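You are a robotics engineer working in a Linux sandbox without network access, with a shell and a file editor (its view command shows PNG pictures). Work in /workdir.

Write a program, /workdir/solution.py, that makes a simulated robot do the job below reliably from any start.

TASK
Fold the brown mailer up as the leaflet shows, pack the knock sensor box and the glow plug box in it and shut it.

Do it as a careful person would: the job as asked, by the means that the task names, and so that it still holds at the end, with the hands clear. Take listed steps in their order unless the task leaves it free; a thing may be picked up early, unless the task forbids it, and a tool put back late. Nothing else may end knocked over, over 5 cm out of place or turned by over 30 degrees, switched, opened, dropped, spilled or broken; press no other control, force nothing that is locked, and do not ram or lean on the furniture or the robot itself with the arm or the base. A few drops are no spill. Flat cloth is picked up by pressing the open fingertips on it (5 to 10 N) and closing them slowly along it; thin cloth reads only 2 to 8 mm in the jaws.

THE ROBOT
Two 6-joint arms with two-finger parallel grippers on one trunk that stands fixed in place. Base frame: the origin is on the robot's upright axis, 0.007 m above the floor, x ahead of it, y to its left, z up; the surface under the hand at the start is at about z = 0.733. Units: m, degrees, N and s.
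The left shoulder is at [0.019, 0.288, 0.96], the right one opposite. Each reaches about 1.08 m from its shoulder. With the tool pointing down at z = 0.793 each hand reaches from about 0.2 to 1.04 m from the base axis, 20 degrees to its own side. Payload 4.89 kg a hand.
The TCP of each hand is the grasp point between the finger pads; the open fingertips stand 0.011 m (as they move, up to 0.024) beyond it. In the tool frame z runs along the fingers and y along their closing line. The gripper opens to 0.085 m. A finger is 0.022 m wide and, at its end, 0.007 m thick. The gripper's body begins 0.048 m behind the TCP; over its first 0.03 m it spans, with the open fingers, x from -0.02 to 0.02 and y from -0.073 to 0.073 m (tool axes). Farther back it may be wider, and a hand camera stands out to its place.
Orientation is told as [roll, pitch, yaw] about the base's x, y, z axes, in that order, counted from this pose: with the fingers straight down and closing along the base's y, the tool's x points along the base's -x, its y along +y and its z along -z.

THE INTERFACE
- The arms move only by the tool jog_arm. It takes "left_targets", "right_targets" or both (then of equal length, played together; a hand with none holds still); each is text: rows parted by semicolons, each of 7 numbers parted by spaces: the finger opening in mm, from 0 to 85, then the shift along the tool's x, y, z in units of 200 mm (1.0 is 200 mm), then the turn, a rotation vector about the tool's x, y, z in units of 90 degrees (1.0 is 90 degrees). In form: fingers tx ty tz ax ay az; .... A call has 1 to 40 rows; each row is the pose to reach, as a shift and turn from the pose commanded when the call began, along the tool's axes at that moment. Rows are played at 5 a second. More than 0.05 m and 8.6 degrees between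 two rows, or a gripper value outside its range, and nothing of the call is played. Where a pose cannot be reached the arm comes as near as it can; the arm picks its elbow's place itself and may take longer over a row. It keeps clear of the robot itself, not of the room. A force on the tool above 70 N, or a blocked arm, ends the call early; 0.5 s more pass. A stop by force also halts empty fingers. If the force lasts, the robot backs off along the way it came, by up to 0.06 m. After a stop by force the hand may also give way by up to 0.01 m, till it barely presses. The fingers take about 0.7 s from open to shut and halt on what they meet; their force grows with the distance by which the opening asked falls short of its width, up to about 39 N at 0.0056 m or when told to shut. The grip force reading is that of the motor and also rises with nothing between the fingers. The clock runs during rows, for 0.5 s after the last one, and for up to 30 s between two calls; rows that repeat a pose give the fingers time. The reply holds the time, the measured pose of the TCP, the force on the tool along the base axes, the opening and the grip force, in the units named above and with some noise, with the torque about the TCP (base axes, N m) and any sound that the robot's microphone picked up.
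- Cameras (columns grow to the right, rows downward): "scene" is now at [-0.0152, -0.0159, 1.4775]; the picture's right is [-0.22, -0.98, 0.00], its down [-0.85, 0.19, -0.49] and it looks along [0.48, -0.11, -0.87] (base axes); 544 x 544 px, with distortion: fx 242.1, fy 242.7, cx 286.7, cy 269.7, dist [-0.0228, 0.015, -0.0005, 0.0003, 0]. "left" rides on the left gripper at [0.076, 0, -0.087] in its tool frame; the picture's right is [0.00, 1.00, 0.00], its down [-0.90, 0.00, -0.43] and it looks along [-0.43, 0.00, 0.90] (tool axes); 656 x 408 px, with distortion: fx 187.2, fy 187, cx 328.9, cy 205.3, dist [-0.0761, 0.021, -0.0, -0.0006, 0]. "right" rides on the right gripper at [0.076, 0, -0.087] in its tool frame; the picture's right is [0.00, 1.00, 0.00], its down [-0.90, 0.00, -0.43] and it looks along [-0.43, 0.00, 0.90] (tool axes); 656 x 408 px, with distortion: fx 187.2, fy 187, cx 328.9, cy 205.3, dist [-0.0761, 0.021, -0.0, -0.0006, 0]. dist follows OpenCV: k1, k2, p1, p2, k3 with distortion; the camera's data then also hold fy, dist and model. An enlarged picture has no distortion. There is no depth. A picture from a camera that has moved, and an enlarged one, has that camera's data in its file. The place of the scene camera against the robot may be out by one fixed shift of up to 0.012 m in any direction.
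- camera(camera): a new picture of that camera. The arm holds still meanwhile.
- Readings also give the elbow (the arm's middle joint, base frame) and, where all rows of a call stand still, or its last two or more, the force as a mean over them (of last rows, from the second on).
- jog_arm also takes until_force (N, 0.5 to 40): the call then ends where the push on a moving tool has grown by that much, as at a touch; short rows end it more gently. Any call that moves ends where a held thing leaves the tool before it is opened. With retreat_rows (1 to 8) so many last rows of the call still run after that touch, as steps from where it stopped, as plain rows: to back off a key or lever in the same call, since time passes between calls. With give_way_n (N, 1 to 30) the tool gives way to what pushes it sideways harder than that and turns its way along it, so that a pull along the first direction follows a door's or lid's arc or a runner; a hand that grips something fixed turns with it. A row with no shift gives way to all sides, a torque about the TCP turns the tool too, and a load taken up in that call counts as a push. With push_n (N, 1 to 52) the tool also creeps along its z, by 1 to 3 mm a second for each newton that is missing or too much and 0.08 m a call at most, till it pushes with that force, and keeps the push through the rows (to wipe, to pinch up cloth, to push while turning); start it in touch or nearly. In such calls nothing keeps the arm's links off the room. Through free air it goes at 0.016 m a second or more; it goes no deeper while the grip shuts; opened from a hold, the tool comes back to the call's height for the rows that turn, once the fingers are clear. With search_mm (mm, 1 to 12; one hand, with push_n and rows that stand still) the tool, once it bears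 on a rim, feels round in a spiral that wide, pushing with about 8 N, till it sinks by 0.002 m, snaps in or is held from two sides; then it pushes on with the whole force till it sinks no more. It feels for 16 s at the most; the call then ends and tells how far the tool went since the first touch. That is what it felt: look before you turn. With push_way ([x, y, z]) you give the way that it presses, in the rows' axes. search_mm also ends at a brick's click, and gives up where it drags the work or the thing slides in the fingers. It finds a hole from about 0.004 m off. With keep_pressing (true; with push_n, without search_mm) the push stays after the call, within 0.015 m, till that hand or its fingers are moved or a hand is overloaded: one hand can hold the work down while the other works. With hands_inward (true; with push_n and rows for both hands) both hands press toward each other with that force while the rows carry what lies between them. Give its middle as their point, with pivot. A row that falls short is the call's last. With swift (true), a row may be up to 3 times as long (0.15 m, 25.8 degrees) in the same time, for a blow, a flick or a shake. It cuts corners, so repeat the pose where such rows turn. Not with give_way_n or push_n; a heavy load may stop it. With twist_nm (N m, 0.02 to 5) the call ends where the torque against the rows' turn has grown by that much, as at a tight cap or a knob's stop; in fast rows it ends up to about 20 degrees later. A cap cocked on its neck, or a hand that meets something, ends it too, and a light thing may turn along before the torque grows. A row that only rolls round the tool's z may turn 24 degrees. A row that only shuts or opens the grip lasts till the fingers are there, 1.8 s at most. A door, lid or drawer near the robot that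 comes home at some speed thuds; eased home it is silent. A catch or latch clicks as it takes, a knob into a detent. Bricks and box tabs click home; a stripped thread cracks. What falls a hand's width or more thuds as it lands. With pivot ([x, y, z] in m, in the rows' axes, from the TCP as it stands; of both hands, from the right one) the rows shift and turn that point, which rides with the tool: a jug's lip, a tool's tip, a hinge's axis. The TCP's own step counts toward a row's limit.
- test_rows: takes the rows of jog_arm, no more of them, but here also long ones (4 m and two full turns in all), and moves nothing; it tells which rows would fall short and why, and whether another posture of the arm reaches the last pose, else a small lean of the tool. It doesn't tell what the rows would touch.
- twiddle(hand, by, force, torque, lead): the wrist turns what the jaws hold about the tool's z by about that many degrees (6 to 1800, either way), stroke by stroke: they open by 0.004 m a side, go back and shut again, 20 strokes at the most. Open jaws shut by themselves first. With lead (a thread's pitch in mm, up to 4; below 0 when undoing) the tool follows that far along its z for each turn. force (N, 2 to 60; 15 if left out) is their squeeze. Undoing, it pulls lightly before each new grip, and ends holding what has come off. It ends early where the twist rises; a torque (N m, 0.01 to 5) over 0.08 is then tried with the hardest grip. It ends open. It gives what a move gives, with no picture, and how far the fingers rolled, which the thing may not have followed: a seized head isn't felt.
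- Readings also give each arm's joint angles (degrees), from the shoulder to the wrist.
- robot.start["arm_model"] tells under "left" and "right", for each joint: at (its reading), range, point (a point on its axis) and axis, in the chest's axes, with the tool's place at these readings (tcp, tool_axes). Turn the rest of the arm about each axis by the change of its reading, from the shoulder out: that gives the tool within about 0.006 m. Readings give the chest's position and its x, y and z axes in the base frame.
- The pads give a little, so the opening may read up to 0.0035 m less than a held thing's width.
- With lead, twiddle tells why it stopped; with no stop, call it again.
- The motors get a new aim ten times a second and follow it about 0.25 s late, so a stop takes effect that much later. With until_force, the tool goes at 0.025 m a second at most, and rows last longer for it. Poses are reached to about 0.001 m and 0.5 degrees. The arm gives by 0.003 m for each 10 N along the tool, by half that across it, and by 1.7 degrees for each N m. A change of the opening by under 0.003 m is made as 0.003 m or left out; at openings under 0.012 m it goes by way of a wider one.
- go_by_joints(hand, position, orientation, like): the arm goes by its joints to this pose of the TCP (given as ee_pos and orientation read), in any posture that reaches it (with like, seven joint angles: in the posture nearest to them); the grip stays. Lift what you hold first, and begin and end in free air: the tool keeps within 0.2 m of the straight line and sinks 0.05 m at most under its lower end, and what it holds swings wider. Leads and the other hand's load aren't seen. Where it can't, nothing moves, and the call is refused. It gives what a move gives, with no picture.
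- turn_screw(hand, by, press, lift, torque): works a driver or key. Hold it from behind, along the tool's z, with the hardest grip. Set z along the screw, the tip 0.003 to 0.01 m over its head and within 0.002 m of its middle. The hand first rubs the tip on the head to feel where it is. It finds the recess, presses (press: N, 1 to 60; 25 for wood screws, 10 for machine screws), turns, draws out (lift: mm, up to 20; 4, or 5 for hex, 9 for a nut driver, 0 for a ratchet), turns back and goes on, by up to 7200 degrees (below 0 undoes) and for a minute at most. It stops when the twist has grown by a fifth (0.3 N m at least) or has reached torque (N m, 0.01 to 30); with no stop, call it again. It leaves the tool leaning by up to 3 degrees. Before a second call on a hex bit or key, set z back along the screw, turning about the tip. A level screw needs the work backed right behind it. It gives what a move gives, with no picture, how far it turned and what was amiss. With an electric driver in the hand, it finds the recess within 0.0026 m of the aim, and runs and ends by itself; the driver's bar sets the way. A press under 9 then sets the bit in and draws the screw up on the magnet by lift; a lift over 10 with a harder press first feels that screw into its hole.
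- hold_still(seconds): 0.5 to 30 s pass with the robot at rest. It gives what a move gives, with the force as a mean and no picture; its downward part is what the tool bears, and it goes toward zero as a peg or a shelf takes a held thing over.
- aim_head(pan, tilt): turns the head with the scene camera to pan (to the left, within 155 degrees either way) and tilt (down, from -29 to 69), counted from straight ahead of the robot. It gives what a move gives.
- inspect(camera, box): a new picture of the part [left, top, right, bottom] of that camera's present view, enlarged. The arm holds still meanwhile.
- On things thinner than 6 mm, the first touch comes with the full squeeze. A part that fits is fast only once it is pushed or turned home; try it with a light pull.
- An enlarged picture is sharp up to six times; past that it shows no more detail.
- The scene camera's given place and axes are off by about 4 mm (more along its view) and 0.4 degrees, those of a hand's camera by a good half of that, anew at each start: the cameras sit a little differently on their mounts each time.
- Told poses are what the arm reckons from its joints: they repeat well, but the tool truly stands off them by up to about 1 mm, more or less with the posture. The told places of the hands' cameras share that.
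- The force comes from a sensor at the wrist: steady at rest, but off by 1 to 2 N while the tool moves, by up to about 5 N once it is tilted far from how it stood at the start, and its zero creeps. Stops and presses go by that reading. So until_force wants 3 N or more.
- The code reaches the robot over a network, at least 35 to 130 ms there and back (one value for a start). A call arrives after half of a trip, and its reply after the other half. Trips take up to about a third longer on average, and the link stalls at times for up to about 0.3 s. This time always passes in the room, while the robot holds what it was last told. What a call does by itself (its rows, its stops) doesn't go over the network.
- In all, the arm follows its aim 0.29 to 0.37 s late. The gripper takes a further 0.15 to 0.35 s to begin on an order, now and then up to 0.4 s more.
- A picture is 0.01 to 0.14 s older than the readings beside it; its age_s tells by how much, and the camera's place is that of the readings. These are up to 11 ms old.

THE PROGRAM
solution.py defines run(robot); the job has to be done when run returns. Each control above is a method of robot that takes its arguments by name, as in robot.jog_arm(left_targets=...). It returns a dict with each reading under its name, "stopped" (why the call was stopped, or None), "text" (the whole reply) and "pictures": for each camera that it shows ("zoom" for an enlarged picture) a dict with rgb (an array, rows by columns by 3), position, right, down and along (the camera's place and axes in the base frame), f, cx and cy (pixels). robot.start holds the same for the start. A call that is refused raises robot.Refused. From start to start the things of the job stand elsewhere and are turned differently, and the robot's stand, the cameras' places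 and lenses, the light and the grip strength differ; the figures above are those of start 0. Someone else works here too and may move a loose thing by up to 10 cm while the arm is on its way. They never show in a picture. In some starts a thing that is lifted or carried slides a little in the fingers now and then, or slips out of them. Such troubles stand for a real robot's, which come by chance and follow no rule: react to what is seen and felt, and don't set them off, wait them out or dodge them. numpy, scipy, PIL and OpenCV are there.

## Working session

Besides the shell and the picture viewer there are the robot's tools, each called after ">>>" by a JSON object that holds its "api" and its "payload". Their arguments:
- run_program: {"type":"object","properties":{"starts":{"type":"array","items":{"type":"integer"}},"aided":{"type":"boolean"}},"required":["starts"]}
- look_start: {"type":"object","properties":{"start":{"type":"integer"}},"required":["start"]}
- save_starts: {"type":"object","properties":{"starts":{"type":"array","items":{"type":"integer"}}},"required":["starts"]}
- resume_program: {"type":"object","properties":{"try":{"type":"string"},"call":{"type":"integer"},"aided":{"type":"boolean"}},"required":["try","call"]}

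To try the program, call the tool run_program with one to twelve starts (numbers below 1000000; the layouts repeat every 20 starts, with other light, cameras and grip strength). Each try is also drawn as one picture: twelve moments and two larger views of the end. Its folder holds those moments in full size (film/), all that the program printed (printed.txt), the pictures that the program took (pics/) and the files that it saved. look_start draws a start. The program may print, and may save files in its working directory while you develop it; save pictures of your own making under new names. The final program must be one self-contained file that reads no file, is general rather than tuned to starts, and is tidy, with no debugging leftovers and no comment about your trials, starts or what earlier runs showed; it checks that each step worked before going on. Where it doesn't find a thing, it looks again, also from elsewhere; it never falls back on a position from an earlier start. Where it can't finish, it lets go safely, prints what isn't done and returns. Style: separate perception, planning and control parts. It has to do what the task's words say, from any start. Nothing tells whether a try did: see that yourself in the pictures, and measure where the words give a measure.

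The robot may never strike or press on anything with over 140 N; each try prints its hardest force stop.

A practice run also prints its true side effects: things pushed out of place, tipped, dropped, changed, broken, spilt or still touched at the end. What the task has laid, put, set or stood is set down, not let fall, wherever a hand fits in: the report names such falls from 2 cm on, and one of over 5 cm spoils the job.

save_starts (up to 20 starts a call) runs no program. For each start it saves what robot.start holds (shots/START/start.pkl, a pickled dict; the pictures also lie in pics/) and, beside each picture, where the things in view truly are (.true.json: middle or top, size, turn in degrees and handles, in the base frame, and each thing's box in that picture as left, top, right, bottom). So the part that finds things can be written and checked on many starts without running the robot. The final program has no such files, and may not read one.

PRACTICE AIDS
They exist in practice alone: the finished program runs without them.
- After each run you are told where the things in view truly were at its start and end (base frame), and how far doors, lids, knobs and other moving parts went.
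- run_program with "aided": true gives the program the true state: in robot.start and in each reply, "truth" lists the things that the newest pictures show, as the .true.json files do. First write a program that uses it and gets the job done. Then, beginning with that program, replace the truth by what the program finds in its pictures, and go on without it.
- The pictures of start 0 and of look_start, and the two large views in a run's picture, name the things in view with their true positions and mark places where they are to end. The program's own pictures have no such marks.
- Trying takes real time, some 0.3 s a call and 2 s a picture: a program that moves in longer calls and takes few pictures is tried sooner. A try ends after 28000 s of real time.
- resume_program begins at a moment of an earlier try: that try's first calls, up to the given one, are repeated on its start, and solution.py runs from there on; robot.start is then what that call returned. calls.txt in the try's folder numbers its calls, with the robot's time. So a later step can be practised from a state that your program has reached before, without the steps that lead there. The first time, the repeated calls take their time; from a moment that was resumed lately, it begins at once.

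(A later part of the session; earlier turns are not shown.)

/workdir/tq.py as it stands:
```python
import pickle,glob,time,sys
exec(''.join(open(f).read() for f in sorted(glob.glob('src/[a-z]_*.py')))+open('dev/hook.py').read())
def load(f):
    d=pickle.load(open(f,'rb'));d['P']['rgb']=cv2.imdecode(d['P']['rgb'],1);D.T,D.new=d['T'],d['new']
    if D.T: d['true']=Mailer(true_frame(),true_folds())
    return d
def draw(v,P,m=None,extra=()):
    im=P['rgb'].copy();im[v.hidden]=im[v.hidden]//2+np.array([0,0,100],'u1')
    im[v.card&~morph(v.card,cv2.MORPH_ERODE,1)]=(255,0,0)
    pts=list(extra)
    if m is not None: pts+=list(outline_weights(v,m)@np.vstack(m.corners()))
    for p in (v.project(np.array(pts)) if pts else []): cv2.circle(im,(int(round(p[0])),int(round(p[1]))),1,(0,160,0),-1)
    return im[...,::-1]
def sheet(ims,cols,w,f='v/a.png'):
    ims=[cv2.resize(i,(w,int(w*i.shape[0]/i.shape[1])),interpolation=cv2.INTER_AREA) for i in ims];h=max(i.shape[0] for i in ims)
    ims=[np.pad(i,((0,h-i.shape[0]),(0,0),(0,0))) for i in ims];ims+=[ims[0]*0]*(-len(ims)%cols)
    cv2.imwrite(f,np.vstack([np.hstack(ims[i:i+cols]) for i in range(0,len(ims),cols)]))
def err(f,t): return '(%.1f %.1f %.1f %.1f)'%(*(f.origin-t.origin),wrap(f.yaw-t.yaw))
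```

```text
truly, parts that move: brown mailer left inner wall turns from 90 (shut) to 0 (open) degrees: 0 at the start, 0 to 137.6 on the way, 89.1 at the end; brown mailer left back ear turns from 90 (shut) to 0 (open) degrees: 0 at the start, -78.8 to 147.8 on the way, 89.5 at the end; brown mailer left wall top turns from 90 (shut) to 0 (open) degrees: 0 at the start, -3.3 to 91.8 on the way, 90.3 at the end; brown mailer left lid wing turns from 90 (shut) to 0 (open) degrees: 0 at the start, -0.3 to 160.8 on the way, 94.6 at the end; lift table pump lever turns from 0 (shut) to 28 (open) degrees: -0 at the start, -0 to -0 on the way, -0 at the end; brown mailer left outer wall turns from 90 (shut) to 0 (open) degrees: -0 at the start, -0 to 90.4 on the way, 89.6 at the end; brown mailer right back ear turns from 90 (shut) to 0 (open) degrees: 0 at the start, -78.8 to 146.5 on the way, 89.5 at the end; brown mailer right lid wing turns from 90 (shut) to 0 (open) degrees: 0 at the start, -1.8 to 155.8 on the way, 91.4 at the end
The mailer is folded, packed and shut.

start 136: the program ran to its end; ended at 748 s after 346 calls; force stops 0; side effects: none; picture: runs/078_start136/film.png
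truly, at the start (base frame, m): brown mailer middle [0.551, 0.053, 0.732], turned -124.0 degrees; knock sensor box middle [0.495, -0.313, 0.74], turned 77.0 degrees; brown mailer inside top [0.555, 0.05, 0.734], turned -124.0 degrees; glow plug box middle [0.778, 0.305, 0.741], turned -28.0 degrees; brown mailer right lid wing middle [0.639, -0.129, 0.732], turned to 0.0 degrees (shut 90.0, open 0.0); brown mailer left front ear middle [0.542, 0.192, 0.732], turned to -0.0 degrees (shut 90.0, open 0.0); brown mailer right back ear middle [0.561, -0.087, 0.732], turned to 0.0 degrees (shut 90.0, open 0.0); brown mailer left wall top middle [0.639, 0.18, 0.732], turned to 0.0 degrees (shut 90.0, open 0.0); brown mailer left outer wall middle [0.619, 0.152, 0.732], turned to -0.0 degrees (shut 90.0, open 0.0); brown mailer left inner wall middle [0.658, 0.209, 0.732], turned to 0.0 degrees (shut 90.0, open 0.0); brown mailer front wall middle [0.479, 0.102, 0.732], turned to 0.0 degrees (shut 90.0, open 0.0); brown mailer right inner wall middle [0.445, -0.104, 0.732], turned to 0.0 degrees (shut 90.0, open 0.0); brown mailer right wall top middle [0.464, -0.075, 0.732], turned to 0.0 degrees (shut 90.0, open 0.0); brown mailer lid middle [0.696, -0.046, 0.732], turned to -0.0 degrees (shut 90.0, open 0.0); brown mailer right outer wall middle [0.484, -0.047, 0.732], turned to -0.0 degrees (shut 90.0, open 0.0); brown mailer tuck flap middle [0.764, -0.092, 0.732], turned to -0.0 degrees (shut 90.0, open 0.0)
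truly, at the end (base frame, m): brown mailer middle [0.498, 0.025, 0.732], turned -90.0 degrees; knock sensor box middle [0.512, 0.025, 0.743], turned 91.0 degrees; brown mailer inside top [0.502, 0.025, 0.734], turned -90.0 degrees; glow plug box middle [0.473, 0.024, 0.744], turned -89.0 degrees; caliper pad middle [0.532, -0.456, 0.778], turned -94.0 degrees; caliper pad middle [0.596, -0.46, 0.778], turned 86.0 degrees; pad holder middle [0.564, -0.458, 0.743], turned -94.0 degrees; brown mailer left wall top middle [0.498, 0.11, 0.796], turned to 89.0 degrees (shut 90.0, open 0.0); lift table pump lever middle [0.721, 0.684, 1.007], turned to -0.0 degrees (shut 0.0, open 28.0); brown mailer left front ear middle [0.466, 0.11, 0.763], turned to 89.5 degrees (shut 90.0, open 0.0); brown mailer left outer wall middle [0.498, 0.114, 0.764], turned to 89.6 degrees (shut 90.0, open 0.0); brown mailer left inner wall middle [0.498, 0.107, 0.765], turned to 90.3 degrees (shut 90.0, open 0.0); brown mailer left lid wing middle [0.499, 0.1, 0.77], turned to 94.2 degrees (shut 90.0, open 0.0); brown mailer left back ear middle [0.529, 0.11, 0.762], turned to 89.5 degrees (shut 90.0, open 0.0); brown mailer right wall top middle [0.498, -0.06, 0.795], turned to 91.2 degrees (shut 90.0, open 0.0)
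truly, parts that move: brown mailer right lid wing turns from 90 (shut) to 0 (open) degrees: 0 at the start, -1.7 to 158.1 on the way, 92.8 at the end; brown mailer left front ear turns from 90 (shut) to 0 (open) degrees: -0 at the start, -78.9 to 148.3 on the way, 89.5 at the end; brown mailer right back ear turns from 90 (shut) to 0 (open) degrees: 0 at the start, -78.8 to 150.3 on the way, 89.5 at the end; brown mailer left wall top turns from 90 (shut) to 0 (open) degrees: 0 at the start, -3.3 to 90.5 on the way, 89 at the end; brown mailer left outer wall turns from 90 (shut) to 0 (open) degrees: -0 at the start, -0 to 90.4 on the way, 89.6 at the end; brown mailer left inner wall turns from 90 (shut) to 0 (open) degrees: 0 at the start, 0 to 135.7 on the way, 90.3 at the end; brown mailer front wall turns from 90 (shut) to 0 (open) degrees: 0 at the start, 0 to 161.8 on the way, 89.2 at the end; brown mailer right inner wall turns from 90 (shut) to 0 (open) degrees: 0 at the start, 0 to 137.3 on the way, 88.1 at the end
The mailer is folded, packed and shut.

start 137: the program ran to its end; ended at 743 s after 352 calls; force stops 0; side effects: none; picture: runs/078_start137/film.png
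truly, at the start (base frame, m): brown mailer middle [0.439, -0.043, 0.74], turned -72.0 degrees; knock sensor box middle [0.44, -0.424, 0.748], turned 162.0 degrees; brown mailer inside top [0.443, -0.042, 0.742], turned -72.0 degrees; glow plug box middle [0.492, 0.248, 0.749], turned -175.0 degrees; brown mailer left lid wing middle [0.575, 0.106, 0.74], turned to 0.0 degrees (shut 90.0, open 0.0); brown mailer left back ear middle [0.488, 0.088, 0.74], turned to 0.0 degrees (shut 90.0, open 0.0); brown mailer right inner wall middle [0.498, -0.223, 0.74], turned to 0.0 degrees (shut 90.0, open 0.0); brown mailer left inner wall middle [0.381, 0.137, 0.74], turned to 0.0 degrees (shut 90.0, open 0.0); caliper pad middle [0.477, -0.559, 0.786], turned 83.0 degrees; brown mailer left wall top middle [0.392, 0.105, 0.74], turned to 0.0 degrees (shut 90.0, open 0.0); brown mailer left outer wall middle [0.403, 0.071, 0.74], turned to -0.0 degrees (shut 90.0, open 0.0); brown mailer right wall top middle [0.487, -0.19, 0.74], turned to 0.0 degrees (shut 90.0, open 0.0); brown mailer lid middle [0.605, 0.011, 0.74], turned to -0.0 degrees (shut 90.0, open 0.0); leaflet middle [0.804, -0.569, 0.871], turned -97.0 degrees; caliper pad middle [0.413, -0.552, 0.786], turned -97.0 degrees; brown mailer back wall middle [0.523, -0.016, 0.74], turned to -0.0 degrees (shut 90.0, open 0.0)
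truly, at the end (base frame, m): brown mailer middle [0.498, -0.078, 0.74], turned -91.0 degrees; knock sensor box middle [0.512, -0.08, 0.751], turned -91.0 degrees; brown mailer inside top [0.502, -0.078, 0.742], turned -91.0 degrees; glow plug box middle [0.472, -0.078, 0.752], turned 89.0 degrees; lift table pump lever middle [0.668, 0.576, 1.015], turned to -0.0 degrees (shut 0.0, open 28.0); caliper pad middle [0.413, -0.552, 0.786], turned -97.0 degrees; caliper pad middle [0.477, -0.559, 0.786], turned 83.0 degrees; pad holder middle [0.445, -0.555, 0.751], turned -97.0 degrees; brown mailer right wall top middle [0.497, -0.164, 0.803], turned to 89.7 degrees (shut 90.0, open 0.0); brown mailer right front ear middle [0.465, -0.163, 0.771], turned to 89.5 degrees (shut 90.0, open 0.0); brown mailer right outer wall middle [0.497, -0.167, 0.772], turned to 89.6 degrees (shut 90.0, open 0.0); brown mailer right lid wing middle [0.498, -0.155, 0.778], turned to 91.5 degrees (shut 90.0, open 0.0); brown mailer right inner wall middle [0.497, -0.16, 0.772], turned to 89.6 degrees (shut 90.0, open 0.0); brown mailer right back ear middle [0.528, -0.164, 0.77], turned to 89.5 degrees (shut 90.0, open 0.0); brown mailer lid middle [0.498, -0.078, 0.801], turned to 91.2 degrees (shut 90.0, open 0.0); brown mailer front wall middle [0.441, -0.078, 0.771], turned to 89.2 degrees (shut 90.0, open 0.0)
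truly, parts that move: brown mailer left lid wing turns from 90 (shut) to 0 (open) degrees: 0 at the start, -0.2 to 158 on the way, 92.7 at the end; brown mailer left back ear turns from 90 (shut) to 0 (open) degrees: 0 at the start, -78.8 to 148.5 on the way, 89.5 at the end; brown mailer right inner wall turns from 90 (shut) to 0 (open) degrees: 0 at the start, 0 to 134.9 on the way, 89.6 at the end; brown mailer left inner wall turns from 90 (shut) to 0 (open) degrees: 0 at the start, 0 to 139.3 on the way, 88.8 at the end; brown mailer left wall top turns from 90 (shut) to 0 (open) degrees: 0 at the start, -3.2 to 92 on the way, 90.5 at the end; brown mailer left outer wall turns from 90 (shut) to 0 (open) degrees: -0 at the start, -0 to 90.4 on the way, 89.6 at the end; brown mailer right wall top turns from 90 (shut) to 0 (open) degrees: 0 at the start, -3.4 to 91 on the way, 89.7 at the end; brown mailer lid turns from 90 (shut) to 0 (open) degrees: -0 at the start, -76.3 to 91.2 on the way, 91.2 at the end
The mailer is folded, packed and shut.

start 138: the program ran to its end; ended at 758 s after 370 calls; force stops 0; side effects: none; picture: runs/078_start138/film.png
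truly, at the start (base frame, m): brown mailer middle [0.431, 0.011, 0.743], turned -76.0 degrees; knock sensor box middle [0.681, -0.292, 0.751], turned -141.0 degrees; brown mailer inside top [0.435, 0.012, 0.745], turned -76.0 degrees; glow plug box middle [0.626, 0.28, 0.752], turned -102.0 degrees; brown mailer right inner wall middle [0.476, -0.173, 0.743], turned to 0.0 degrees (shut 90.0, open 0.0); brown mailer right back ear middle [0.541, -0.075, 0.743], turned to 0.0 degrees (shut 90.0, open 0.0); leaflet middle [0.816, 0.147, 0.874], turned -81.0 degrees; brown mailer right lid wing middle [0.625, -0.045, 0.743], turned to 0.0 degrees (shut 90.0, open 0.0); brown mailer right wall top middle [0.468, -0.14, 0.743], turned to 0.0 degrees (shut 90.0, open 0.0); brown mailer right outer wall middle [0.46, -0.106, 0.743], turned to -0.0 degrees (shut 90.0, open 0.0); caliper pad middle [0.562, -0.481, 0.789], turned 96.0 degrees; leaflet middle [0.883, -0.415, 0.874], turned -84.0 degrees; brown mailer left lid wing middle [0.577, 0.15, 0.743], turned to 0.0 degrees (shut 90.0, open 0.0); brown mailer lid middle [0.601, 0.052, 0.743], turned to -0.0 degrees (shut 90.0, open 0.0); lift table pump lever middle [0.487, 0.668, 1.018], turned to -0.0 degrees (shut 0.0, open 28.0); brown mailer back wall middle [0.517, 0.032, 0.743], turned to -0.0 degrees (shut 90.0, open 0.0)
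truly, at the end (base frame, m): brown mailer middle [0.47, 0.0, 0.743], turned -90.0 degrees; knock sensor box middle [0.487, -0.001, 0.754], turned -90.0 degrees; brown mailer inside top [0.474, 0.0, 0.745], turned -90.0 degrees; glow plug box middle [0.446, 0.0, 0.755], turned -90.0 degrees; lift table pump lever middle [0.487, 0.668, 1.018], turned to -0.0 degrees (shut 0.0, open 28.0); caliper pad middle [0.498, -0.488, 0.789], turned -84.0 degrees; caliper pad middle [0.562, -0.481, 0.789], turned 96.0 degrees; pad holder middle [0.53, -0.484, 0.754], turned -84.0 degrees; brown mailer right wall top middle [0.469, -0.085, 0.806], turned to 89.8 degrees (shut 90.0, open 0.0); brown mailer left wall top middle [0.47, 0.085, 0.806], turned to 90.4 degrees (shut 90.0, open 0.0); brown mailer right outer wall middle [0.469, -0.089, 0.775], turned to 89.6 degrees (shut 90.0, open 0.0); brown mailer left outer wall middle [0.47, 0.088, 0.775], turned to 89.6 degrees (shut 90.0, open 0.0); lift table release valve middle [0.602, 0.719, 0.837], turned to -0.0 degrees (shut 0.0, open 90.0); brown mailer right front ear middle [0.437, -0.085, 0.774], turned to 89.5 degrees (shut 90.0, open 0.0); brown mailer left front ear middle [0.438, 0.085, 0.774], turned to 89.5 degrees (shut 90.0, open 0.0); brown mailer right inner wall middle [0.469, -0.082, 0.775], turned to 89.5 degrees (shut 90.0, open 0.0)
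truly, parts that move: brown mailer right inner wall turns from 90 (shut) to 0 (open) degrees: 0 at the start, 0 to 137.1 on the way, 89.5 at the end; brown mailer right back ear turns from 90 (shut) to 0 (open) degrees: 0 at the start, -78.8 to 148.8 on the way, 89.5 at the end; brown mailer right lid wing turns from 90 (shut) to 0 (open) degrees: 0 at the start, -1.2 to 158 on the way, 93.2 at the end; brown mailer right wall top turns from 90 (shut) to 0 (open) degrees: 0 at the start, -2.9 to 91.3 on the way, 89.8 at the end; brown mailer right outer wall turns from 90 (shut) to 0 (open) degrees: -0 at the start, -0 to 90.4 on the way, 89.6 at the end; brown mailer left lid wing turns from 90 (shut) to 0 (open) degrees: 0 at the start, -0.2 to 158.5 on the way, 93.4 at the end; brown mailer lid turns from 90 (shut) to 0 (open) degrees: -0 at the start, -76.2 to 91.2 on the way, 91.2 at the end; lift table pump lever turns from 0 (shut) to 28 (open) degrees: -0 at the start, -0 to -0 on the way, -0 at the end
The mailer is folded, packed and shut.

start 139: the program ran to its end; ended at 735 s after 380 calls; force stops 0; side effects: none; picture: runs/078_start139/film.png
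truly, at the start (base frame, m): brown mailer middle [0.486, -0.04, 0.743], turned -61.0 degrees; knock sensor box middle [0.708, -0.259, 0.751], turned -178.0 degrees; brown mailer inside top [0.489, -0.038, 0.745], turned -61.0 degrees; glow plug box middle [0.597, 0.23, 0.752], turned 164.0 degrees; brown mailer right inner wall middle [0.578, -0.204, 0.743], turned to 0.0 degrees (shut 90.0, open 0.0); brown mailer right wall top middle [0.562, -0.175, 0.743], turned to 0.0 degrees (shut 90.0, open 0.0); brown mailer right front ear middle [0.464, -0.178, 0.743], turned to -0.0 degrees (shut 90.0, open 0.0); brown mailer right outer wall middle [0.544, -0.144, 0.743], turned to -0.0 degrees (shut 90.0, open 0.0); lift table pump lever middle [0.551, 0.592, 1.018], turned to -0.0 degrees (shut 0.0, open 28.0); caliper pad middle [0.583, -0.559, 0.789], turned 94.0 degrees; caliper pad middle [0.519, -0.563, 0.789], turned -86.0 degrees; brown mailer left lid wing middle [0.589, 0.133, 0.743], turned to 0.0 degrees (shut 90.0, open 0.0); pad holder middle [0.551, -0.561, 0.754], turned -86.0 degrees; brown mailer right back ear middle [0.615, -0.093, 0.743], turned to 0.0 degrees (shut 90.0, open 0.0); brown mailer left back ear middle [0.507, 0.099, 0.743], turned to 0.0 degrees (shut 90.0, open 0.0); brown mailer front wall middle [0.409, -0.083, 0.743], turned to 0.0 degrees (shut 90.0, open 0.0)
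truly, at the end (base frame, m): brown mailer middle [0.499, -0.082, 0.743], turned -90.0 degrees; knock sensor box middle [0.514, -0.085, 0.754], turned -90.0 degrees; brown mailer inside top [0.503, -0.082, 0.745], turned -90.0 degrees; glow plug box middle [0.476, -0.082, 0.755], turned 91.0 degrees; lift table pump lever middle [0.551, 0.592, 1.018], turned to -0.0 degrees (shut 0.0, open 28.0); caliper pad middle [0.519, -0.563, 0.789], turned -86.0 degrees; brown mailer right wall top middle [0.499, -0.167, 0.806], turned to 90.9 degrees (shut 90.0, open 0.0); caliper pad middle [0.583, -0.559, 0.789], turned 94.0 degrees; pad holder middle [0.551, -0.561, 0.754], turned -86.0 degrees; brown mailer right front ear middle [0.467, -0.167, 0.774], turned to 89.5 degrees (shut 90.0, open 0.0); brown mailer right outer wall middle [0.499, -0.17, 0.775], turned to 89.6 degrees (shut 90.0, open 0.0); brown mailer right lid wing middle [0.5, -0.158, 0.781], turned to 92.6 degrees (shut 90.0, open 0.0); brown mailer right inner wall middle [0.499, -0.163, 0.775], turned to 88.4 degrees (shut 90.0, open 0.0); brown mailer right back ear middle [0.53, -0.167, 0.773], turned to 89.5 degrees (shut 90.0, open 0.0); lift table release valve middle [0.668, 0.639, 0.837], turned to -0.0 degrees (shut 0.0, open 90.0); brown mailer lid middle [0.499, -0.082, 0.804], turned to 91.3 degrees (shut 90.0, open 0.0)
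truly, parts that move: brown mailer right inner wall turns from 90 (shut) to 0 (open) degrees: 0 at the start, 0 to 135.4 on the way, 88.4 at the end; brown mailer right wall top turns from 90 (shut) to 0 (open) degrees: 0 at the start, -3.1 to 92.3 on the way, 90.9 at the end; brown mailer right front ear turns from 90 (shut) to 0 (open) degrees: -0 at the start, -78.9 to 146.3 on the way, 89.5 at the end; brown mailer right outer wall turns from 90 (shut) to 0 (open) degrees: -0 at the start, -0 to 90.4 on the way, 89.6 at the end; lift table pump lever turns from 0 (shut) to 28 (open) degrees: -0 at the start, -0 to -0 on the way, -0 at the end; brown mailer left lid wing turns from 90 (shut) to 0 (open) degrees: 0 at the start, -0.4 to 159.1 on the way, 93.6 at the end; brown mailer right back ear turns from 90 (shut) to 0 (open) degrees: 0 at the start, -78.8 to 147.6 on the way, 89.5 at the end; brown mailer left back ear turns from 90 (shut) to 0 (open) degrees: 0 at the start, -78.8 to 147.2 on the way, 89.5 at the end
The mailer is folded, packed and shut.
```

```bash
cd /workdir && cat ends.py && python3 ends.py 078; ls runs/078_start134 runs/078_start134/film; ls runs/078_start134/pics | tail -20; cat runs/078_start131/printed.txt
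```

```text
from tq import *
import json
ims=[]
for dd in sorted(glob.glob('runs/%s_*'%sys.argv[1])):
    H=[f for f in sorted(glob.glob(dd+'/pics/*zoom.json')) if json.load(open(f))['position'][2]<1.3]
    for f in H[-2:]:
        im=cv2.imread(f[:-4]+'png');h,w=im.shape[:2];im=im[h//5:,w//4:-w//4].copy();cv2.putText(im,dd[-3:],(5,30),0,1,(0,0,255),2);ims.append(im)
sheet(ims,8,200)
runs/078_start134:
calls.txt
film
film.png
pics
printed.txt
solution.py

runs/078_start134/film:
00_0s.png
01_32s.png
02_56s.png
03_91s.png
04_143s.png
05_204s.png
06_257s.png
07_361s.png
08_506s.png
09_665s.png
10_738s.png
11_853s.png
424_zoom.json
424_zoom.png
440_zoom.json
440_zoom.png
443_zoom.json
443_zoom.png
445_zoom.json
445_zoom.png
450_zoom.json
450_zoom.png
465_zoom.json
465_zoom.png
471_zoom.json
471_zoom.png
477_zoom.json
477_zoom.png
495_zoom.json
495_zoom.png
497_zoom.json
497_zoom.png
Trying to lay the blank square: the glow plug box slipped out.
Trying to pack the knock sensor box: a finger came down on the knock sensor box.
The mailer is folded, packed and shut.
```

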